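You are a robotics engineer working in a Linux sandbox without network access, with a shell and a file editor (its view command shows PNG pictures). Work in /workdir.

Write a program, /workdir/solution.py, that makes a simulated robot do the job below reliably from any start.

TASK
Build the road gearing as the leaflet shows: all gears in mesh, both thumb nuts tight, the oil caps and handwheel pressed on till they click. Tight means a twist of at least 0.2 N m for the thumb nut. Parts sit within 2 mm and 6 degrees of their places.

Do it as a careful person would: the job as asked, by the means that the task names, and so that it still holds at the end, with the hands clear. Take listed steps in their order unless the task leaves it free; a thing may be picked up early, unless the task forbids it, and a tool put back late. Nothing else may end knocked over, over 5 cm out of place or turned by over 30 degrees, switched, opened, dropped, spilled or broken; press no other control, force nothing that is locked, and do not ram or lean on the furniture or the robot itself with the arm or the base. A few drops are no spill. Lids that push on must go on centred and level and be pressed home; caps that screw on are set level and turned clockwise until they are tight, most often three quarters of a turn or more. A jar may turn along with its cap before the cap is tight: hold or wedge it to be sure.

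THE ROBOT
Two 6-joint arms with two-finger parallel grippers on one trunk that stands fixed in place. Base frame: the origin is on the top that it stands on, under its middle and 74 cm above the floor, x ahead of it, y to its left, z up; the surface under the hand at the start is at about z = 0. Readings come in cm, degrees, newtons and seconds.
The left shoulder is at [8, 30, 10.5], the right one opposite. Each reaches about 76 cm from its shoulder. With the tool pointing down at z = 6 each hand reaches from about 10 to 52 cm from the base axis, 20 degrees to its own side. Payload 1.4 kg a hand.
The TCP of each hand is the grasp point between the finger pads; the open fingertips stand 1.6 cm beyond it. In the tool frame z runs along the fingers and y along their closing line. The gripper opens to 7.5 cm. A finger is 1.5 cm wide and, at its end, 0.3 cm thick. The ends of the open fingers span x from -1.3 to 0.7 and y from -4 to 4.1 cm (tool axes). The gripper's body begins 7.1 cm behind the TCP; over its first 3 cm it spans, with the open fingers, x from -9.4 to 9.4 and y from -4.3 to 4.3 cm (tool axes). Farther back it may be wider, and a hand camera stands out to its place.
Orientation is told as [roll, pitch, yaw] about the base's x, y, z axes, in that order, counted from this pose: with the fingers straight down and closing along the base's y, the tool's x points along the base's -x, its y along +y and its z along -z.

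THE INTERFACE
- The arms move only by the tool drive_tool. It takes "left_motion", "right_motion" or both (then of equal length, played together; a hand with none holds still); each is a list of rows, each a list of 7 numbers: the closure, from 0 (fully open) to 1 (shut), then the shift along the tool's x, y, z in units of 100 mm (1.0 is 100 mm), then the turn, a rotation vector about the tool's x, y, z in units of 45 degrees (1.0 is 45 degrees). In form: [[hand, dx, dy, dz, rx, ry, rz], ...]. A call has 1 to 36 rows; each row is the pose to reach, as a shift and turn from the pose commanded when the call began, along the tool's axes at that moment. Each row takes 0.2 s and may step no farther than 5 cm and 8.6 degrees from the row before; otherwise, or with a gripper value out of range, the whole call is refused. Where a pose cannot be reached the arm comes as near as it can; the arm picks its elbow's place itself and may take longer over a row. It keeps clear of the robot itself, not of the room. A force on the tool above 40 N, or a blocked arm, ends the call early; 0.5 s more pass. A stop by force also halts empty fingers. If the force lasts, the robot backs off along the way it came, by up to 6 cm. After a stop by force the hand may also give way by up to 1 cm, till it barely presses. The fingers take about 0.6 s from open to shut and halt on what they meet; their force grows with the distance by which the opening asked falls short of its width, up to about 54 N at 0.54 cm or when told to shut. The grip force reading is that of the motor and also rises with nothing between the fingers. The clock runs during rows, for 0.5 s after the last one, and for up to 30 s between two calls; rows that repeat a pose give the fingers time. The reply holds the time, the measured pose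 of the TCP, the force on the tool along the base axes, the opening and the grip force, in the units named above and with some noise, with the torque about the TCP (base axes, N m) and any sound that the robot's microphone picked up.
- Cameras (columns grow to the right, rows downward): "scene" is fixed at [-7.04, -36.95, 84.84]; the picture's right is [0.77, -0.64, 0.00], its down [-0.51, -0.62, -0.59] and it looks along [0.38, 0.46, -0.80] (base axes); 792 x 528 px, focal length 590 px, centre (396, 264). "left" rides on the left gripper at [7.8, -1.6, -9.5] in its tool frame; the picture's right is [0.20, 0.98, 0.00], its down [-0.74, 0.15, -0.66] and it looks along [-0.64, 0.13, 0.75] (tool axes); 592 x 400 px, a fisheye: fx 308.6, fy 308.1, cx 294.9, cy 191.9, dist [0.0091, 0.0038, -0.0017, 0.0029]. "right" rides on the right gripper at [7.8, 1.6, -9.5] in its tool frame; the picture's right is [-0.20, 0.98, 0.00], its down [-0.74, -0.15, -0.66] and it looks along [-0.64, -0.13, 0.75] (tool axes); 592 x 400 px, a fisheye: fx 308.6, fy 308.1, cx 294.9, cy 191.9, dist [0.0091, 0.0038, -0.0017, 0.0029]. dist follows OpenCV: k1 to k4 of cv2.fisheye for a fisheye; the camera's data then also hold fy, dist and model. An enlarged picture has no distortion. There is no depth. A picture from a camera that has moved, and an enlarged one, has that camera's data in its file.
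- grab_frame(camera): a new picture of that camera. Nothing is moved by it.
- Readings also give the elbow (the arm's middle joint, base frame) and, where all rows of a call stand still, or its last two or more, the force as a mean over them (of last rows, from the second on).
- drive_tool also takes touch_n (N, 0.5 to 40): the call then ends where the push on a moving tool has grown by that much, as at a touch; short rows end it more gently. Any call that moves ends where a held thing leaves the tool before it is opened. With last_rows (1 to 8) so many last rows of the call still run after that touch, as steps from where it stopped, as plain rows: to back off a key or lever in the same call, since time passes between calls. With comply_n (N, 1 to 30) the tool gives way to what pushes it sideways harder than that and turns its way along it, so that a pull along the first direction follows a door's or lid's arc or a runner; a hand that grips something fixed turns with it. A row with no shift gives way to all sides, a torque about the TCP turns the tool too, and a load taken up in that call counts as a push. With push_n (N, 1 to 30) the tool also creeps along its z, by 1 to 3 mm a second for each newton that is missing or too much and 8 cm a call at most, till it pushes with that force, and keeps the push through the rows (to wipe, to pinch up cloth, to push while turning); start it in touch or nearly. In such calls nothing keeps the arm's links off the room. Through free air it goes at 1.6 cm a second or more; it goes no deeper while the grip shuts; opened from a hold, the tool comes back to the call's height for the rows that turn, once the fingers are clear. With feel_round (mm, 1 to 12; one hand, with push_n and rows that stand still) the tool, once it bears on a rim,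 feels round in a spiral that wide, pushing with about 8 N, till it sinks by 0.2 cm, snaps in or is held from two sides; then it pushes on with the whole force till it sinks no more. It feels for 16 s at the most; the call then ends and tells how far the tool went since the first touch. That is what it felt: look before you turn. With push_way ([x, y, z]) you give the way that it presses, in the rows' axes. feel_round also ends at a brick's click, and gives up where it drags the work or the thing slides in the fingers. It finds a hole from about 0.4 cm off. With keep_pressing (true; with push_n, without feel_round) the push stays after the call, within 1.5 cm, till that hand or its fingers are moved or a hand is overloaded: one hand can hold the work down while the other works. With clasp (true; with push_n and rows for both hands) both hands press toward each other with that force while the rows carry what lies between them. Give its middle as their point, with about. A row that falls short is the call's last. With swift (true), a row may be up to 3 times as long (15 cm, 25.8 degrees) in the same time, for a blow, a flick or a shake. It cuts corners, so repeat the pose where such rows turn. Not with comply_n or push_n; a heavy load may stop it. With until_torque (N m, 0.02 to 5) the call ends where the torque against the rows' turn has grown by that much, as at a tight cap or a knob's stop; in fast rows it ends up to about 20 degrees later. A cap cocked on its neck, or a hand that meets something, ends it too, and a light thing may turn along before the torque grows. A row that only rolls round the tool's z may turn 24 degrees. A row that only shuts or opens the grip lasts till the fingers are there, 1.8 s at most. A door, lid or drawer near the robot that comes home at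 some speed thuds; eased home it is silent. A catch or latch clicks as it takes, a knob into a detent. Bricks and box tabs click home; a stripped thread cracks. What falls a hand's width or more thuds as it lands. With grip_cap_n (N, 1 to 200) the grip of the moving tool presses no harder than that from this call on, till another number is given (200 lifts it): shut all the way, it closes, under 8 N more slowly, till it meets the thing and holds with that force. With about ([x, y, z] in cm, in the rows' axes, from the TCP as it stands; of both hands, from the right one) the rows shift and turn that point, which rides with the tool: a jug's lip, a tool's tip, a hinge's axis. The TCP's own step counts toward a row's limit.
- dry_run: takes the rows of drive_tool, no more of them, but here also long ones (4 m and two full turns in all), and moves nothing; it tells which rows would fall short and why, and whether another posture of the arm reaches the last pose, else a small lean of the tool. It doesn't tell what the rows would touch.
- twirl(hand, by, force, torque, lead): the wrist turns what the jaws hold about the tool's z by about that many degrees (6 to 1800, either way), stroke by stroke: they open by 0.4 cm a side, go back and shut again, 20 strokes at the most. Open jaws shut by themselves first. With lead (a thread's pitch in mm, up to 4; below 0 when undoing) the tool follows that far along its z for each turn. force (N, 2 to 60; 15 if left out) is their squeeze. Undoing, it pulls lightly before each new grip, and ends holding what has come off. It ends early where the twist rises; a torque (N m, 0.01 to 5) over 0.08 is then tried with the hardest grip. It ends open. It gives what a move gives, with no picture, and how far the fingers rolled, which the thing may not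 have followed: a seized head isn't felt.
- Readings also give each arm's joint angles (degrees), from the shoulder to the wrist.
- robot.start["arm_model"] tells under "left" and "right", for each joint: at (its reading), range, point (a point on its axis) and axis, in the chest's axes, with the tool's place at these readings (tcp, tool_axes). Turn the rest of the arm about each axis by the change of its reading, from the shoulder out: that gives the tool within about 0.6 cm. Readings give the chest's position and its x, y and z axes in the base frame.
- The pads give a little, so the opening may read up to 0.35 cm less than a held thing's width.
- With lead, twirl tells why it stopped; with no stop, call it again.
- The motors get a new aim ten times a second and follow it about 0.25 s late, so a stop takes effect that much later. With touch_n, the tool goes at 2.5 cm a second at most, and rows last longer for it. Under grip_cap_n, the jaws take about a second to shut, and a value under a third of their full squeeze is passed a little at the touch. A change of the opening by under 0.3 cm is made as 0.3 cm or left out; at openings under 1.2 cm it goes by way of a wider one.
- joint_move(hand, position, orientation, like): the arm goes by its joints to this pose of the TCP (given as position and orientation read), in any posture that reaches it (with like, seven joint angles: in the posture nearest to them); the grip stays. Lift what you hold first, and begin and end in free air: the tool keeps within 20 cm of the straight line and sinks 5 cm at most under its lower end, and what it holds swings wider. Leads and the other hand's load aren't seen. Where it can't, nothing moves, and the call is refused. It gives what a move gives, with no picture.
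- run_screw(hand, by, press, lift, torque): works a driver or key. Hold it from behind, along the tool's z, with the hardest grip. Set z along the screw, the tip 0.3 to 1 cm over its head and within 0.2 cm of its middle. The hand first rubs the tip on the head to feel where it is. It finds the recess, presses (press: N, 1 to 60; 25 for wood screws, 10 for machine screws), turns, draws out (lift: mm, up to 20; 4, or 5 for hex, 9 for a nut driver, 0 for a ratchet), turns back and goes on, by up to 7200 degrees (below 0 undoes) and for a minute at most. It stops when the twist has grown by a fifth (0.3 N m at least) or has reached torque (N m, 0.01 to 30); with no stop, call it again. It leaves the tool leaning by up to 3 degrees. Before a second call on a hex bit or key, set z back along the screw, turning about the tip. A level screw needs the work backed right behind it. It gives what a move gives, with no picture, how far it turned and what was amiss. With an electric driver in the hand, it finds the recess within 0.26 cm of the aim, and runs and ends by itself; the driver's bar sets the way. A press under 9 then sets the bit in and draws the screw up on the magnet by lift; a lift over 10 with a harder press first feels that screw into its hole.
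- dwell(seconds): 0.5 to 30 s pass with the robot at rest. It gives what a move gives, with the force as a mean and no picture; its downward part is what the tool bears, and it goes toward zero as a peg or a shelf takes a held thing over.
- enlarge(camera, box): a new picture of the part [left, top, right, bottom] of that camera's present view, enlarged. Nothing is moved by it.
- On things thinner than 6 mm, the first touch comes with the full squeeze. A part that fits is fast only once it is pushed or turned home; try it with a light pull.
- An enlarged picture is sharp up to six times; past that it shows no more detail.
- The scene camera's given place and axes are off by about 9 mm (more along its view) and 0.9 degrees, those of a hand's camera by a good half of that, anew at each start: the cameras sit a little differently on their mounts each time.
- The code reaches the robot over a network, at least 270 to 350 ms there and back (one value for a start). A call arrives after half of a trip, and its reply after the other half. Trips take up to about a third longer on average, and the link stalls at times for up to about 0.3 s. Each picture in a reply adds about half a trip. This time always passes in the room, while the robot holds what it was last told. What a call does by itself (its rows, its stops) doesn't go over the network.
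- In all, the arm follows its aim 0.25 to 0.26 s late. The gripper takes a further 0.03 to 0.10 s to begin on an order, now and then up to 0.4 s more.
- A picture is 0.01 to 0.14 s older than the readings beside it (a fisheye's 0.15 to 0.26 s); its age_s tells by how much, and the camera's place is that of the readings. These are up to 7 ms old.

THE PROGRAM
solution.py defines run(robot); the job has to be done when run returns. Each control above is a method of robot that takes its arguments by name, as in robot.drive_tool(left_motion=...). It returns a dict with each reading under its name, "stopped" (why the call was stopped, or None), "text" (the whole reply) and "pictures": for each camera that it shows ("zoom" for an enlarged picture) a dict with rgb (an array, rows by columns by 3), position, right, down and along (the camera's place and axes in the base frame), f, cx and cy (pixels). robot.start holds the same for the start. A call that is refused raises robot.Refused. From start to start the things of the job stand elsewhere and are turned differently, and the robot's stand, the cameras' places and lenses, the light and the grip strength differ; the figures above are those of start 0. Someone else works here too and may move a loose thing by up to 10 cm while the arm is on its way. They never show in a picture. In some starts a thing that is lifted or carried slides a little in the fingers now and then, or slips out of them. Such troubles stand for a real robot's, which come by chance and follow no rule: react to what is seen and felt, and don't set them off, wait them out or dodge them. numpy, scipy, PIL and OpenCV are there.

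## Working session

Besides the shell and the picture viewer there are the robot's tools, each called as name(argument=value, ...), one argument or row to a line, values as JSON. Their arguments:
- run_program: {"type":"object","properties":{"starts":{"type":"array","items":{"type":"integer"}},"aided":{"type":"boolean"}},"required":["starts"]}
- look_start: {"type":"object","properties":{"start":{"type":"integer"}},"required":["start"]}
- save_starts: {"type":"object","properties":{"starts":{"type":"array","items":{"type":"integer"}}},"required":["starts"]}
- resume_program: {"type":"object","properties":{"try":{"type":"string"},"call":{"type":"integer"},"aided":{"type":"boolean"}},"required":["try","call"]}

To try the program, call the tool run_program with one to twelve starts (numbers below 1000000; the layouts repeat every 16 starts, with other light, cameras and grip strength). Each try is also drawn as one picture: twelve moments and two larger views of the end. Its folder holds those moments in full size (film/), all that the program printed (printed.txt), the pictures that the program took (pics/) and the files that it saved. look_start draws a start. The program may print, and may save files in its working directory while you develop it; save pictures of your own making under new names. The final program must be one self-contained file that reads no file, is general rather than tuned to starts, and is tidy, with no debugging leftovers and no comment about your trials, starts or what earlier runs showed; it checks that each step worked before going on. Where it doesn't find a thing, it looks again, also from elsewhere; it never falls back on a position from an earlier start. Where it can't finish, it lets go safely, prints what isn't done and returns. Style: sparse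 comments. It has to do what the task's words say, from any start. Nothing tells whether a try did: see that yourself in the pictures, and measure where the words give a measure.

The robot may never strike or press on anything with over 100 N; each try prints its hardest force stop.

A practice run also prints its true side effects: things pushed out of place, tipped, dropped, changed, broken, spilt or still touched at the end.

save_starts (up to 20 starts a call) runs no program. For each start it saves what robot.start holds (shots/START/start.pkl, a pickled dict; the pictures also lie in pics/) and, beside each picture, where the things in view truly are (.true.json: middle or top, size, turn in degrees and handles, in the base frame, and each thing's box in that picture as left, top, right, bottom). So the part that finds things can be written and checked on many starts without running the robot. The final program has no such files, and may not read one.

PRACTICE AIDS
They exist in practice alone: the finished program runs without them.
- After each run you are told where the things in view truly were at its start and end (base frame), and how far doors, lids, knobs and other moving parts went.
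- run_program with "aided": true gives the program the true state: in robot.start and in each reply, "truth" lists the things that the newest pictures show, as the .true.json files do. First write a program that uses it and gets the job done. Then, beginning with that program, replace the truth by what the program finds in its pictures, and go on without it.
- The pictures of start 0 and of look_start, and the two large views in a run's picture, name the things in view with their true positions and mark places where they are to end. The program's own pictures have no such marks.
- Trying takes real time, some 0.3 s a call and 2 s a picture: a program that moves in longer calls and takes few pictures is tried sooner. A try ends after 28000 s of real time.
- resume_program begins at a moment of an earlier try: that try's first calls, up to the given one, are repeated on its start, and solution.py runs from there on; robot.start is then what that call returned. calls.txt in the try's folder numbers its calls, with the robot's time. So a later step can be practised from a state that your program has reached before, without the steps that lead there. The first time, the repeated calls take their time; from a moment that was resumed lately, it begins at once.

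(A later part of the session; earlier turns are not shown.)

```bash
cd /workdir && ls && wc -l src/*.py && cat mk && cat exp/full.py && cat exp/devlib.py | head -120; cat resume.txt 2>/dev/null
```

```text
__pycache__
bak
dev.py
dev0.py
exp
lg
mk
pics
py
runs
shots
show
solution.py
src
start0
tools.py
v
   126 src/10_math.py
    43 src/20_kin.py
    96 src/25_solid.py
   204 src/30_view.py
    52 src/40_bed.py
   225 src/45_parts.py
   270 src/50_arm.py
   193 src/55_plan.py
    66 src/57_chart.py
   284 src/58_bench.py
   595 src/60_hands.py
   341 src/70_job.py
    48 src/base0.py
    62 src/cam.py
    56 src/kin0.py
  2661 total
#!/bin/bash
cd /workdir; cat src/[0-9]*.py exp/devlib.py "$@" > solution.py; python3 -m py_compile solution.py
def inventory(job): log('PARTS', [(p.kind.name, p.centre.round(1).tolist(), 'lies' if lies(p.kind, p.T) else '') for p in job.parts if not p.seat], 'missing', [k.name for k in job.missing()])
_complete = Job.complete
def complete(self, seat):
    k = self.seats.index(seat); checkpoint(self, k)
    if k == 0: inventory(self)
    _complete(self, seat)
Job.complete = complete
def run(robot):
    robot = Counted(robot)
    try:
        if robot.start.get('t', 0) > 5:
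            job = restore(robot, open('/workdir/resume.txt').read().strip()); robot.n = job.calls
            robot.start = dict(pickle.load(open(os.path.dirname(open('/workdir/resume.txt').read().strip()) + '/start.pkl', 'rb')))
            pickle.dump(robot.start, open('start.pkl', 'wb'))
        else:
            job = Job(robot); pickle.dump({k: v for k, v in robot.start.items()}, open('start.pkl', 'wb'))
        JOB[0] = job
        job.build(); checkpoint(job, 'end')
        log('END', 'ALL DONE' if all(s.done for s in job.seats) else 'NOT DONE', 't', robot.t, 'calls', robot.n)
    except Exception: log(traceback.format_exc())
    save(); signal.setitimer(signal.ITIMER_REAL, 0)
import pickle, time, os, traceback, signal, threading
BORN, LAST, LIMIT = time.time(), [time.time()], [4500]
class Overdue(BaseException): pass
def watchdog(*a):
    if time.time() - LAST[0] > 400 or time.time() - BORN > LIMIT[0]:
        log('WATCHDOG', ''.join(traceback.format_stack(a[1])[-8:])); save(); os._exit(3)
def guard():
    try: signal.signal(signal.SIGALRM, watchdog); signal.setitimer(signal.ITIMER_REAL, 10, 10)
    except ValueError:
        import sys; me = threading.get_ident()
        def loop():
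            while True: time.sleep(10); watchdog(0, sys._current_frames()[me])
        threading.Thread(target=loop, daemon=True).start()
LOG, JOB = [], [None]
def log(*a):
    if a[0] == 'TROUBLE': a = (*a, [f'{f.name}:{f.lineno}' for f in traceback.extract_tb(a[1].__traceback__)][1:])
    with open('log.txt', 'a') as f: print(*[(np.round(np.asarray(x, float), 2) + 0).tolist() if isinstance(x, (np.ndarray, float, np.floating)) or isinstance(x, list) and x and isinstance(x[0], float) else x for x in a], file=f)
def note(tag, v, kind=None, fit=None):
    if tag in ('identify',): return
    job = JOB[0]; arm = v.arm; d = dict(tag=tag, f=v.f, c=v.c, k=v.k, T=v.T, read=v.read, q=getattr(v, 'q', None), kind=kind and kind.name, fit=fit and fit.T, score=fit and fit.score, call=job and job.robot.n)
    same = next((e for e in LOG[-8:] if e.get('id') == id(v) and e['sum'] == float(v.img[::9, ::9].sum())), None)
    d.update(id=id(v), sum=float(v.img[::9, ::9].sum()), rgb=same['rgb'] if same else cv2.imencode('.jpg', v.img.astype(np.uint8), [1, 95, cv2.IMWRITE_JPEG_SAMPLING_FACTOR, cv2.IMWRITE_JPEG_SAMPLING_FACTOR_444])[1])
    if arm: d.update(h=arm.name, gap=arm.gap, tool=arm.T, mount=arm.mount(), lens=arm.lens, hold=arm.hold, load=arm.load and arm.load.kind.name)
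    if job: d.update(parts=[(p.kind.name, p.T, bool(p.seat)) for p in job.parts])
    LOG.append(d)
    if tag != 'guess': log('   #%d' % (len(LOG) - 1), tag)
def save():
    pickle.dump(LOG, open('log.pkl', 'wb'))
class Counted:
    def __init__(self, robot, n=0): guard(); self.r, self.n, self.start, self.Refused, self.t, self.last = robot, n, robot.start, robot.Refused, 0, None
    def __getattr__(self, name):
        f = getattr(self.r, name)
        def call(**k):
            self.n += 1; LAST[0] = time.time(); out = f(**k); LAST[0] = time.time(); self.t = out.get('t', self.t); self.last = out
            if out.get('heard'): log('   HEARD', out['heard'], 'call', self.n)
            return out
        return call
KINDS_BY_NAME = {k.name: k for k in KIT}
class Pk(pickle.Pickler):
    def persistent_id(self, o):
        if isinstance(o, Counted): return 'robot'
        if isinstance(o, (Turned, Bridge)): return 'kind:' + o.name
        if isinstance(o, type) and globals().get(o.__name__) is o: return 'cls:' + o.__name__
        if isinstance(o, np.ndarray) and o.ndim == 3 and o.size > 500000: return 'cells' if o.dtype == float else 'img:%d:%d' % o.shape[:2]
def checkpoint(job, name):
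    for a in job.arms: a.reply = {k: v for k, v in a.reply.items() if k != 'pictures'}
    job.calls = job.robot.n
    Pk(open(f'state_{name}.pkl', 'wb')).dump(job); log('CHECKPOINT', name, 'call', job.robot.n, 't', job.robot.t, 'real', round(time.time() - BORN))
def restore(robot, path):
    class Up(pickle.Unpickler):
        def persistent_load(self, p):
            if p == 'cells': m = np.arange(-256, 257) * .25; return np.stack([*np.meshgrid(m, m), np.zeros((513, 513))], -1)
            if p[:4] == 'img:': return np.zeros((*map(int, p.split(':')[1:]), 3), np.float32)
            return robot if p == 'robot' else KINDS_BY_NAME[p[5:]] if p[:5] == 'kind:' else globals()[p[4:]]
    job = Up(open(path, 'rb')).load()
    for a in job.arms: a.__dict__.setdefault('caution', CAUTION)
    job.__dict__.setdefault('refuted', []); job.__dict__.setdefault('block', np.eye(4))
    return job
```

```bash
cd /workdir && cat src/60_hands.py
```

```text
# ---------------------------------------------------------------- moving about and looking

class Lookout(Bench):
    """Moves the arms clear of all things, and looks with their cameras."""

    def other(self, arm):
        return self.arms[arm is self.arms[0]]

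    def stance(self, arm, swing=48, bends=(-12, 78, 62)):
        return np.array([np.sign(arm.root[1, 3]) * swing, *bends, 0, 0]) * DEG

    def park(self, arm):
        if np.abs(arm.q - self.stance(arm)).max() > 3 * DEG:
            self.go(arm, self.stance(arm), make_way=False)

    def go(self, arm, q, margin=1.3, make_way=True):
        other = self.other(arm)
        if make_way:
            self.park(other)
        stops = find_route(arm, q, self.solid() + arm_solid(other).widened(1.2), margin)
        arm.shunned.append(q)
        if stops is None:
            raise Trouble(f'there is no clear way for the {arm.name} arm')
        arm.travel(stops, 3.0 if arm.load else 4.0)
        arm.shunned.pop()

    @contextlib.contextmanager
    def arms_aside(self, rank=0):
        """Swings the parked arms to where they hide least from the scene camera, or to a stance of that rank."""
        view = View(self.robot.start['pictures']['scene'])
        uv = view.project(grid(np.arange(2, 58, 2), np.arange(-46, 48, 2), [1]))
        for arm in self.arms:
            stances = [self.stance(arm, swing, bends) for bends in ((-12, 78, 62), (12, 52, 65)) for swing in (48, 22, 70, 90, 115)]
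            hidden = [view.sample(uv, view.cover(arm_solid(arm, q).at(inv(arm.station))))[view.inside(uv)].mean() for q in stances]
            arm.travel([stances[np.argsort(hidden + 0.003 * np.arange(len(stances)))[rank]]])
        try:
            yield
        finally:
            for arm in self.arms:
                arm.travel([self.stance(arm)])

    def survey(self):
        """Gets to know the bench and the arms."""
        for arm in self.arms:
            arm.travel([arm.inverse(tool_pose(arm.T[:3, 3] + [-8, 0, 3], 0, -5 * DEG)), self.stance(arm)])
        for rank in (0, 2, 4, 6, 8, 1, 3):
            with self.arms_aside(rank):
                if self.find_station():
                    self.find_leaflet()
                    self.explore(self.scene_view(), self.scene_view)
                    break
        else:
            raise Trouble('the bed is not to be seen')
        self.set_fence(PINION.height)
        for arm in self.arms:
            self.calibrate(arm)
        self.mind_each_other()
        for _ in range(3):
            if self.block is None:
                self.search(AXLE)
        self.look_round()
        self.set_fence(PINION.height)
        self.sweep()
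        self.set_fence()

    def mind_each_other(self):
        for arm, other in (self.arms, self.arms[::-1]):
            arm.beside = arm_solid(other, self.stance(other)).widened(1.5)

    def set_fence(self, height=0.0):
        """Keeps the arms over the area that the job's own things take up, and above that height."""
        station = self.arms[0].station
        P = apply(inv(station), [np.zeros(3), *(p.centre for p in self.parts)])
        far, left, right = max(P[:, 0].max() + 10, 66), max(P[:, 1].max() + 10, 55), min(P[:, 1].min() - 10, -55)
        walls = [slab([far + 20, 0, 40], [20, 150, 40]), slab([40, left + 20, 11], [60, 20, 11]), slab([40, right - 20, 11], [60, 20, 11])]
        self.fence = Solid(walls + ([slab([40, 0, 0], [40, 60, height])] if height else [])).at(station)

    def calibrate(self, arm):
        """Looks at the bed from several postures to learn where the hand truly is."""
        s = scatter(4000)
        poses = tool_pose(s[:, :3] * [10.5, 22, 3.2] + [-2.5, 0, 16.7], s[:, 3] * np.pi, s[:, 4] * 35 * DEG)
        uv = arm.first.pixels(apply(inv(poses @ arm.mount()), grid([-4, 4], [-14, 0, 14], [PLATE[2]])))
        Q = arm.inverse(poses[(arm.first.inside(uv, 15) & (uv[..., 1] < 0.58 * arm.first.h)).sum(1) >= 5])
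        Q = Q[arm.slack(Q) > 3 * DEG]
        Q = Q[(room(arm, Q, self.solid(), FULL_GAP) > 2.5) & (self_room(arm, Q, FULL_GAP) > 3)]
        tried, views = [], []
        while len(arm.sightings) < 7 and len(tried) < min(14, len(Q)):
            novelty = np.min([norm(Q - q) for q in tried], 0) if tried else -norm(Q - np.median(Q, 0))
            tried.append(Q[novelty.argmax()])
            with contextlib.suppress(Trouble):
                self.go(arm, tried[-1], 3.0)
                views.append(arm.picture())
                arm.localise(views[-1])
                note('calibrate', views[-1])
        if len(arm.sightings) < 3:
            raise Trouble(f'the {arm.name} hand could not make out the bed')
        arm.sight_fingers(views)
        arm.calibrate()
        log('calibrated', arm.name, len(tried), arm.mount_seen is not None, arm.error[:6] / DEG, arm.error[6:9], arm.error[12:])

    def stand_over(self, target, distance, shun=None):
        """Brings a hand's camera to look down on the target; with shun, aslant and from elsewhere than that place."""
        A = grid(around(24), np.arange(-45, 46, 15) * DEG, np.arange(-30, 31, 15) * DEG, [1, 1.35])
        R, options = spin(EZ, A[:, 0]) @ spin(EY, A[:, 1]) @ spin(EX, A[:, 2]) @ DOWN, []
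        for arm in self.arms:
            poses = pose(R, target) @ pose(p=-apply(arm.mount(), distance * A[:, 3:] * unit([0, -0.3, 1])))
            eye, Q = apply(poses, arm.mount()[:3, 3]), arm.inverse(poses)
            cost = reach_costs(arm, poses, self.solid().widened(1.0), np.full(len(R), FULL_GAP), (0.0, -1.0)) + 2 * A[:, 3]
            cost += 8 * (1 - unit(eye - target)[:, 2]) + 0.4 * np.abs(Q - arm.q).max(1) + 0.5 * (arm is not self.active())
            if shun is not None:
                cost += 5 * (norm(eye - shun) < 0.5 * distance) + 4 * (unit(eye - target)[:, 2] > 0.96)
            options += [(cost[k], arm, Q[k]) for k in np.argsort(cost)[:4] if cost[k] < np.inf]
        for _, arm, q in sorted(options, key=lambda o: o[0]):
            with contextlib.suppress(Trouble):
                arm.opening = FULL_GAP
                self.go(arm, q)
                return arm
        raise Trouble('no hand can look there')

    def active(self):
        return max(self.arms, key=lambda arm: np.abs(arm.q - self.stance(arm)).max())

    def explore_with(self, arm):
        def masked(view):
            if view is not None:
                limbs = Solid(arm_solid(arm).slabs[:2])
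                view.hidden = view.cover(limbs + arm_solid(self.other(arm)) + sum(map(stand_solid, self.arms), Solid([])), 4)
                return arm.shade(view)
        view = masked(arm.picture())
        note('explore', view)
        self.explore(view, lambda X, margin: masked(arm.zoom(X.mean(0), norm(X - X.mean(0)).max() + margin)))

    def sweep(self, wanted=tuple(KIT), near=None):
        """Looks with the hands' cameras wherever the table has not been seen bare, till the wanted kinds are all known."""
        P = self.cells
        weight = self.in_range(P) * np.exp(-(norm(P) / 35) ** 2 if near is None else -norm(P - near) / 12)
        for _ in range(14):
            if not set(wanted) & set(self.missing()):
                return
            known = self.furniture + self.things() + sum(map(stand_solid, self.arms), Solid([]))
            unseen = swell(~self.bare & (known.distance(P + 0.2 * EZ, 1.0) > 0.3), -2) * weight
            hope = cv2.GaussianBlur(np.float32(np.sqrt(cv2.GaussianBlur(unseen, (0, 0), 6))), (0, 0), 8) * (unseen > 0)
            if hope.max() <= 0:
                return
            target = P.reshape(-1, 3)[hope.argmax()]
            weight = weight * np.where(norm(P - target) < 6, 0.02, 1)
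            log('sweep', target, [kind.name for kind in self.missing()])
            with contextlib.suppress(Trouble):
                self.explore_with(self.stand_over(target, 26))

    def look_round(self):
        """Explores the whole table anew with the scene camera."""
        for arm in self.arms:
            self.park(arm)
        self.bare = None
        with self.arms_aside():
            self.explore(self.scene_view(), self.scene_view)

    def search(self, kind):
        """Looks for a kind of part that is not where it was thought to be, first round that place."""
        near = self.last_seen.get(kind)
        if near is not None:
            with contextlib.suppress(Trouble):
                self.explore_with(self.stand_over(near, 24))
        if kind in self.missing():
            self.look_round()
            self.sweep([kind], near)

    def sight(self, arm):
        """Corrects the arm's pose by the bed, and by the bridge too once that is mounted."""
        view = arm.shade(arm.picture())
        bridge, hand = next((p for p in self.parts if p.kind is BRIDGE and p.seat), None), view.hidden
        if bridge:
            view.hidden = hand | view.cover(self.things(), 2)
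        doubt = arm.localise(view) + np.diag([0.04] * 3 + [0.002] * 3) ** 2
        if bridge:
            view.hidden = hand
            fit = refine(view, bridge.T, view.T, doubt, outline_of(BRIDGE, view, self.blocker(view, bridge)), [4, 3, 2, 1.5], noise=0.7)
            log('  bridge', fit.count, fit.support)
            if fit.count > 30 and fit.support > 0.4:
                arm.seen_at(view, bridge.T @ inv(fit.T) @ view.T)
        log('  sight', arm.fix[:3, 3], rotvec(arm.fix[:3, :3]) / DEG)
        note('sight', view)

    def close_view(self, arm, kind, T, margin):
        view = arm.picture() if kind is BRIDGE else arm.zoom(apply(T, kind.middle), kind.extent + margin)
        if view is None:
            raise Trouble(f'the {kind.name} is out of view')
        return view

    def recheck(self, arm, part, unsure=False):
        """Measures a loose part from close by; one that isn't there is forgotten."""
        view = self.close_view(arm, part.kind, part.T, 2.5)
        kinds = [part.kind] + [RIVAL[k] for k in [part.kind] if k in RIVAL and not part.sure]
        fits = [self.fit_loose(view, kind, part.T, (1.0, 0.35), self.blocker(view, part), unsure) for kind in kinds]
        best = int(np.argmax([fit.score - 0.03 * k for k, fit in enumerate(fits)]))
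        kind, T = kinds[best], fits[best].T
        note('look', view, kind, fits[best])
        log('  look', [fit.score for fit in fits], apply(T, kind.middle) - part.centre)
        if fits[best].score < (0.3 if self.was_refuted(kind, T) else kind.likely):
            self.refuted.append(Part(part.kind, part.T))
            self.forget(part)
            raise Trouble(f'the {kind.name} is not where it was')
        if not is_long(kind, T):
            # The part rests at a known height, so it is the hand that is too high or low.
            slip = (part.T - T)[2, 3] * EZ
            T = shifted(T, slip)
            arm.seen_at(view, shifted(view.T, slip))
        part.kind, part.T, part.sure = kind, T, True
        return view

    def forget(self, part):
        self.parts.remove(part)
        self.last_seen[part.kind] = part.centre * [1, 1, 0]

    def inspect(self, part):
        """Looks at a loose part from above, where it shows how it lies."""
        arm = self.stand_over(part.centre, 24 if part.kind is BRIDGE else 16)
        view = self.recheck(arm, part, True)
        if part.kind.extent > 3:
            part.T = touch_down(part.kind, part.T, view.T[:3, 3] - part.centre, self.ground(part))


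# ---------------------------------------------------------------- taking and putting

@dataclass
class Way:
    """How an arm can hold a part at pose T: for each grasp a cost and the tool's pose."""
    arm: Arm
    T: np.ndarray
    cost: np.ndarray
    poses: np.ndarray
    spare: float


@dataclass
class Plan:
    """One grasp that takes a part from the pose start to goal, which is a seat's or a spare place on the table."""
    arm: Arm
    part: Part
    start: np.ndarray
    goal: np.ndarray
    width: float
    pick: np.ndarray
    place: np.ndarray
    cost: float
    hold: np.ndarray
    opening: float
    seat: Seat = None


def slanted(T):
    return T[2, 2] > -np.cos(32 * DEG)


def hover_lift(kind, T, poses, least):
    return np.maximum(apply(T, kind.skin)[:, 2].max() + 1.4 - apply(poses, TIP * EZ)[..., 2], least)


def equivalents(kind, T):
    """The same pose with the upper end on top (either, if it lies) and x in the plumb plane through the axis."""
    if kind is BRIDGE:
        return [T]
    ends = [T, T @ pose(spin(EX, np.pi), kind.height * EZ)][:1 + kind.two_ended]
    if not lies(kind, T):
        return [max(ends, key=lambda S: S[2, 2])]
    across = [unit(np.cross(EZ, S[:3, 2])) for S in ends]
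    return [pose(np.stack([np.cross(y, S[:3, 2]), y, S[:3, 2]], 1), S[:3, 3]) for S, y in zip(ends, across)]


def carried_over(kind, before, after, T):
    """A tool pose moved along with a part."""
    if kind is BRIDGE:
        return after @ inv(before) @ T
    a, b = before[:3, 2], after[:3, 2]
    return pose(aligning(a, b * np.sign(a @ b)), apply(after, kind.middle)) @ pose(p=-apply(before, kind.middle)) @ T


def way_to_hold(arm, kind, T, solid, least_lift, spare, wanted=True):
    grasps = grasps_of(kind)
    poses = T @ (np.eye(4)[None] if kind is BRIDGE else SPINS)[None] @ grasps.G[:, None]
    usable = (np.abs(poses[..., 2, 1]) < (0.55 if kind is BRIDGE else 0.16)) & (poses[..., 2, 2] < 0.1) & np.reshape(wanted, (-1, 1))
    P, costs = poses[usable], np.full(usable.shape, np.inf)
    lift = hover_lift(kind, T, P, least_lift)
    gaps = np.broadcast_to(np.minimum(grasps.width[:, None] + spare, FULL_GAP), usable.shape)[usable]
    slant = np.minimum((np.arccos(-P[:, 2, 2].clip(-1, 1)) / (35 * DEG)) ** 2, 2.5)
    costs[usable] = reach_costs(arm, P, solid, gaps, (0.0, lift, lift / 2)) + slant + 4 * np.abs(P[:, 2, 1]) * (kind is not BRIDGE)
    return Way(arm, T, costs.min(1), poses[np.arange(len(poses)), costs.argmin(1)], spare)


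def odd_grasps(kind, T, spare):
    """Tool poses strewn widely over a part at T. With each: how the shut fingers hold it, the width, the opening and a cost."""
    s = scatter(12000)
    point = apply(T, np.take(kind.grips, np.arange(len(s)), mode='wrap')[:, None] * EZ)
    widths = np.take([kind.width(z) for z in kind.grips], np.arange(len(s)), mode='wrap')
    yaw, askew, endwise = s[:, 0] * np.pi, 0 * widths, (s[:, 5] > 0.5) & (kind is CAP) & lies(kind, T)
    if lies(kind, T):
        askew = s[:, 6] * 32 * DEG * (kind is CAP) * ~endwise
        yaw = heading(T[:3, 2]) + np.pi * (s[:, 0] > 0) + askew + np.pi / 2 * endwise
        point[endwise], widths[endwise] = apply(T, kind.middle), kind.height
    roll, pitch = s[:, 1] * np.where(lies(kind, T) & ~endwise, 20, 7) * DEG, (50 * s[:, 2] - 8) * DEG
    R = spin(EZ, yaw) @ spin(EX, roll) @ spin(EY, pitch) @ DOWN
    poses = pose(R, point) @ pose(p=-PAD - np.stack([0.3 * s[:, 3] * ~endwise, 0 * yaw, 0.2 + 0.2 * s[:, 4]], 1))
    holds = inv(poses) @ pose(spin(EZ, askew), point) @ pose(p=-point) @ T
    openings = np.round((widths + spare + 1.1 * np.abs(askew)) * 5) / 5
< truncated lines 306-315 >
def best_plan(part, takes, puts):
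    """The cheapest grasp that one of the takes shares with a put of the same arm, or None."""
    grasps, plans = grasps_of(part.kind), []
    for take, put in itertools.product(takes, puts):
        cost = take.cost + put.cost + grasps.cost
        k = cost.argmin()
        if take.arm is put.arm and cost[k] < np.inf:
            plans.append(Plan(take.arm, part, take.T, put.T, grasps.width[k], take.poses[k], put.poses[k], cost[k],
                              inv(grasps.G[k]), grasps.width[k] + take.spare + 0.1))
    return cheapest(plans)


class Hands(Lookout):
    """Takes parts, carries them and puts them down."""

    def takes(self, part, solid):
        for spare in (1.1, 0.6):
            ways = [way_to_hold(arm, part.kind, T, solid, self.way_out(part), spare)
                    for arm in self.arms for T in equivalents(part.kind, part.T)]
            ways = [way for way in ways if way.cost.min() < np.inf]
            if ways:
                break
        return ways

    def way_out(self, part):
        """How far a part must be lifted to come free."""
        on_pin = part.kind not in (AXLE, PINION) and BED.distance(part.centre * [1, 1, 0] + 3 * EZ) < 0.3
        return max(3.0, 11.2 - part.T[2, 3]) if on_pin else 3.0

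    def spare_places(self, part, any_way=False):
        """Poses for a part on the bare table, the roomy ones near the bed first."""
        kind, step = part.kind, 12
        known = self.furniture + self.things(part) + sum(map(stand_solid, self.arms), self.fence)
        P = self.cells[::step, ::step][swell(self.bare, -4 * min(kind.extent + 0.5, 4))[::step, ::step]]
        if kind is BRIDGE:
            turns = yaws(45, 360)
        else:
            sets = postures(kind)[:2]
            if not any_way:
                sets = sets[:1] if not lies(kind, part.T) else sets[kind is CAP:]
            turns = np.concatenate([poses[::max(len(poses) // 9, 1)] for poses in sets])
        poses = (pose(p=P)[:, None] @ turns).reshape(-1, 4, 4)
        space = known.distance(apply(poses, kind.skin[::3]), 5.0).min(1)
        cost = norm(poses[:, :2, 3]) / 6 - space + 2 * scatter(len(poses))[:, 0]
        poses = list(poses[space > 2.0][np.argsort(cost[space > 2.0])])
        if kind is BRIDGE and self.rest is not None and norm(part.centre - self.rest[:3, 3] - 1.6 * EZ) > 0.6:
            rests = self.rest @ yaws(180, 360) @ pose(p=1.2 * EZ)
            poses = [T for T in rests if self.things(part).distance(apply(T, kind.skin)).min() > 0.5] + poses
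        return poses

    def relay(self, part, takes, onward):
        """The best plan to put a part down elsewhere; onward tells what it costs to go on from there."""
        solid, found = self.solid(part), []
        for T in self.spare_places(part)[:120]:
            rest = onward(T)
            if rest < np.inf:
                plan = best_plan(part, takes, [way_to_hold(w.arm, part.kind, T, solid, 3.0, 0.8, w.cost < np.inf) for w in takes])
                if plan:
                    plan.cost = 0.5 * plan.cost + rest + 3
                    found.append(plan)
            if len(found) == 6:
                break
        return cheapest(found)

    def resting_place(self, arm, part, hold, gap, onward=lambda T: 0):
        """A spare place for a part that is held so, and the tool's pose there."""
        kind, gap, solid, found = part.kind, min(gap + 0.8, FULL_GAP), self.solid(part), []
        hand, spins = balls(gap), np.eye(4)[None] if kind is BRIDGE else yaws(5, 360)

        def options():
            for goal in self.spare_places(part, True)[:1500]:
                poses = goal @ spins @ inv(hold)
                poses = poses[(np.abs(poses[:, 2, 1]) < 0.4) & (poses[:, 2, 2] < 0.1)]
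                poses = poses[(apply(poses, hand[:, :3])[..., 2] > hand[:, 3]).all(1)]
                if len(poses):
                    yield goal, poses
        for goal, poses in itertools.islice(options(), 150):
            cost = reach_costs(arm, poses, solid, np.full(len(poses), gap), (0.0, 3.5)) + 2 * poses[:, 2, 2]
            if cost.min() < np.inf:
                found.append((0.5 * cost.min() + min(onward(goal), 30) + 2 * (lies(kind, goal) != (kind is CAP)), goal, poses[cost.argmin()]))
            if sum(f[0] < 20 for f in found) == 6:
                break
        return min(found, key=lambda f: f[0])[1:] if found else (None, None)

    def rescue(self, part, give, onward=lambda T: 0, without=None):
        """A plan that takes a part from an awkward place by any grasp at all, give nearer to other things than usual."""
        kind, plans = part.kind, []
        T = equivalents(kind, part.T)[0]
        poses, holds, widths, openings, costs = odd_grasps(kind, T, 0.7 - give)
        lift, solid = hover_lift(kind, T, poses, self.way_out(part) - 1), self.solid(part, without).widened(-give)
        for arm in self.arms:
            cost = costs + 2 * reach_costs(arm, poses, solid, openings, (0.0, lift, lift / 2), give)
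            for k in (k for k in np.argsort(cost)[:3] if cost[k] < np.inf):
                goal, place = self.resting_place(arm, part, holds[k], widths[k], onward)
                if goal is not None:
                    plans.append(Plan(arm, part, T, goal, widths[k], poses[k], place, cost[k], holds[k], openings[k]))
                    break
        return cheapest(plans)

    def unblock(self, part, give):
        """A plan that moves away a loose neighbour which keeps the fingers from a part, or None."""
        def gap_to(other, T=None):
            return other.kind.solid.at(other.T if T is None else T).distance(part.centre, 12.0)
        for other in sorted((p for p in self.parts if p is not part and not p.seat and gap_to(p) < 7), key=gap_to):
            if self.takes(part, self.solid(part, other)) or part.kind is not BRIDGE and self.rescue(part, give, without=other):
                def onward(T):
                    return 0 if gap_to(other, T) > 8 else np.inf
                plan = self.relay(other, self.takes(other, self.solid(other)), onward)
                if plan:
                    return plan
        return None

    def plan(self, parts, seat):
        """The next move that brings one of the parts toward the seat, or None."""
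        kind, takes, puts = seat.kind, {}, {}
        for part in parts:
            solid = self.solid(part)
            takes[part] = self.takes(part, solid)
            puts[part] = [way_to_hold(arm, kind, seat.T, solid, seat.entry - seat.z + 1.5, 0.8, grasps_of(kind).pitch > -50) for arm in self.arms]

        def onward(part, T):
            plan = best_plan(part, [way_to_hold(w.arm, kind, T, self.solid(part), 3.0, 1.1, w.cost < np.inf) for w in puts[part]], puts[part])
            return plan.cost if plan else np.inf
        best = cheapest(best_plan(part, takes[part], puts[part]) for part in parts)
        if best:
            best.seat = seat
            if best.cost < 8 or best.part.moves >= 2:
                return best
        for part in sorted(filter(takes.get, parts), key=lambda p: p.moves):
            best = cheapest((best, self.relay(part, takes[part], functools.partial(onward, part))))
            if best:
                return best
        for give, part in itertools.product((0.0, 0.15, 0.3), parts):
            best = kind is not BRIDGE and self.rescue(part, give, functools.partial(onward, part)) or self.unblock(part, give)
            if best:
                log('RESCUE', give, best.part.kind.name, 'opening', best.opening, 'width', best.width)
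                return best
        return None

    def fetch(self, plan):
        """Takes the part as planned. False if a closer look calls for a new plan."""
        arm, part, kind = plan.arm, plan.part, plan.part.kind
        lift = hover_lift(kind, part.T, plan.pick, self.way_out(part) - 1) * EZ
        while arm.slack(arm.inverse(shifted(plan.pick, lift + 0.5 * EZ))) > 3 * DEG and lift[2] < self.way_out(part):
            lift = lift + 0.5 * EZ
        arm.opening = min(plan.opening, FULL_GAP)
        self.go(arm, arm.inverse(shifted(plan.pick, lift)))
        known = part.sure
        self.recheck(arm, part)
        pick = carried_over(kind, plan.start, part.T, plan.pick)
        if part.kind is not kind or not known and norm(pick[:3, 3] - plan.pick[:3, 3]) > 0.7:
            return False
        arm.approach(shifted(pick, lift - 0.7 * EZ), PAD, 0.12, 2)
        for touch in (9, 13):
            stopped = arm.sink(pick, 1.0, touch_n=touch)
            if norm(arm.T[:3, 3] - pick[:3, 3]) < 0.18:
                break
        log('  descent', arm.T[:3, 3] - pick[:3, 3], 'F', arm.get('contact_force'))
        if stopped == UNREACHED and norm(arm.T[:3, 3] - pick[:3, 3]) > 0.3:
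            arm.shunned.append(arm.inverse(pick))
            raise Trouble(f'the {kind.name} is out of reach')
        if norm(arm.T[:3, 3] - pick[:3, 3]) < 0.5:
            arm.grip(0, 200 if kind is BRIDGE else 30)
        log('  gap', arm.gap, 'of', plan.width, 'force', arm.get('finger_force'), arm.get('contact_force'))
        if abs(arm.gap - plan.width + 0.1) > 0.38:
            arm.grip(plan.opening)
            arm.lift(lift[2])
            self.forget(part)
            raise Trouble(f'the fingers missed the {kind.name}')
        # The closing fingers centre the part between them.
        arm.load, arm.held_gap, arm.hold = part, arm.gap, inv(arm.T) @ pick @ plan.hold
        arm.hold[1, 3] -= (inv(arm.T) @ pick)[1, 3]
        if kind.wheels:
            arm.hold = arm.hold @ pose(spin(EZ, heading((inv(arm.T @ arm.hold) @ part.T)[:3, 0])))
        part.moves += 1
        arm.lift(lift[2])
        return True

    def study_hold(self, arm):
        """Measures how the load sits in the fingers, in which it may have slid or swung. False if it can't be made out."""
        part, kind = arm.load, arm.load.kind
        view = self.close_view(arm, kind, arm.T @ arm.hold, 1.8)
        tool, blocked = view.T @ inv(arm.mount()), self.blocker(view, part)
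        held, across = tool @ arm.hold, tool[:3, 1]

        def fit_from(T, swing=0.08):
            return locate(view, kind, T, [0.4, 0.1, 0.4, 0.02, swing, 0.02], [0.15, 0.06, 0.12, 0.012, 0.6 * swing, 0.012], blocked, tool[:3, :3])
        best, down = fit_from(held), unit(across[2] * across - EZ)
        slid = [shifted(held, d * down) for d in (0.7, 1.4, 2.1, -0.7)]
        swung = [turned(S, apply(tool, PAD), across, a * DEG) for S in (held, slid[0]) for a in (-13, 13, -27, 27, -42, 42)]
        for starts, swing, good in ((slid, 0.08, 0.56), (swung, 0.14, 0.46)):
            if best.score < good:
                fits = [fit_from(T, swing) for T in starts]
                fits = [fit for fit in fits if fit.score > best.score + 0.04 and kind.solid.at(fit.T).distance(apply(tool, TIP * EZ)) < 0.3]
                best = max([best, *fits], key=lambda fit: fit.score)
        note('hold', view, kind, best)
        log('  hold', best.score, 'foot', (inv(tool) @ best.T)[:3, 3] - arm.hold[:3, 3], 'turn', rotvec((inv(tool) @ best.T @ inv(arm.hold))[:3, :3]) / DEG)
        if best.score > 0.3:
            arm.hold = inv(tool) @ best.T
        return best.score > 0.3

    def aimed(self, arm, T, like, mate=None):
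        """The tool pose near like that holds the load at T; mate is the heading wanted for one of its teeth."""
        kind, held = arm.load.kind, like @ arm.hold
        if kind is BRIDGE:
            return T @ inv(arm.hold)
        R = aligning(held[:3, 2], T[:3, 2]) @ held[:3, :3]
        if mate is not None:
            R = spin(EZ, wrap(mate - heading(R[:, 0]), 2 * np.pi / kind.wheels[0][0])) @ R
        return pose(R, T[:3, 3]) @ inv(arm.hold)

    def line_up(self, arm, T, points):
        """Brings points of the tool to their places at T by sight, since the joints' play doesn't show in their readings."""
        for _ in range(4):
            arm.approach(T, points)
            self.sight(arm)
            off = apply(arm.T, points) - apply(T, points)
            log('  at', off)
            if norm(off[:, :2]).max() < (0.07 if slanted(T) else 0.1) or off[:, 2].max() > 0.45:
                break
        return off[:, 2].max() < 0.45

    def lower(self, arm, T, within, touches=(7, 10, 12)):
        """Lowers the load till the tool is at T or it bears on something. Gives the height that is left."""
        for k, touch in enumerate(touches):
            arm.sink(shifted(T, -(0.25 + 0.3 * k) * EZ), 0.35, touch_n=touch, learn=0, rest=2)
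            left = ((arm.T - T) @ arm.hold)[2, 3]
            log('  lower', ((arm.T - T) @ arm.hold)[:3, 3], 'F', arm.get('contact_force'), 'M', arm.get('moment'))
            if left < within:
                break
        return left

    def wiggle(self, arm, T, radius):
        """Rubs the load round in a spiral, turning it to and fro, while the tool aims at T."""
        a, foot = np.linspace(0, 1, 60), (T @ arm.hold)[:3, 3]
        size = radius * np.sin(np.pi * a) ** 0.5
        poses = turned(T, foot, EZ, size * np.sin(6 * np.pi * a) / max(arm.load.kind.extent, 3))
        arm.trace(np.concatenate([[arm.T], shifted(poses, size[:, None] * ring(4 * np.pi * a))]), pace=0.25, learn=0)

    def rise(self, arm):
        """Lifts the hand and its load straight up till they are clear."""
        poses = shifted(arm.T, np.arange(0, 10, 0.5)[:, None] * EZ)
        Q = arm.inverse(poses @ inv(arm.fix))
        Q = Q[np.cumprod(arm.slack(Q) > DEG) > 0]
        best = np.minimum(room(arm, Q, self.solid(), arm.gap, True), 1.0).argmax() if len(Q) else 0
        if best:
            arm.lift(0.5 * best)

    def open_wide(self, arm):
        solid = self.solid()
        arm.grip(next((gap for gap in (FULL_GAP, 6.0, 4.5) if room(arm, arm.q[None], solid, gap)[0] > 0.3), arm.opening))

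    def let_go(self, arm, T, lift=3.0):
        """Opens the fingers from the load, which is taken to stay at T, and lifts them clear."""
        part, arm.load = arm.load, None
        part.T = T
        arm.command = arm.command @ twist(0.6 * untwist(inv(arm.command) @ arm.reading()))
        arm.drive([arm.command] * 2)
        arm.grip(arm.gap + 1.0)
        arm.lift(hover_lift(part.kind, T, arm.T, lift))

    def set_down(self, arm, goal, like):
        part = arm.load
        self.go(arm, arm.inverse(shifted(like, hover_lift(part.kind, goal, like, 3.0) * EZ)))
        self.study_hold(arm)
        T = self.aimed(arm, goal, like)
        arm.approach(shifted(T, 0.9 * EZ), PAD, 0.2, 2)
        self.lower(arm, T, 0.05, (5, 7))
        part.sure = False
        self.let_go(arm, shifted(goal, ((arm.T - T) @ arm.hold)[:3, 3] * [1, 1, 0]))

    def put_away(self, arm):
        """Frees a hand of its load on some spare place."""
        goal, place = self.resting_place(arm, arm.load, arm.hold, arm.gap)
        if goal is None:
            raise Trouble(f'there is no place for the {arm.load.kind.name}')
        self.set_down(arm, goal, place)
```

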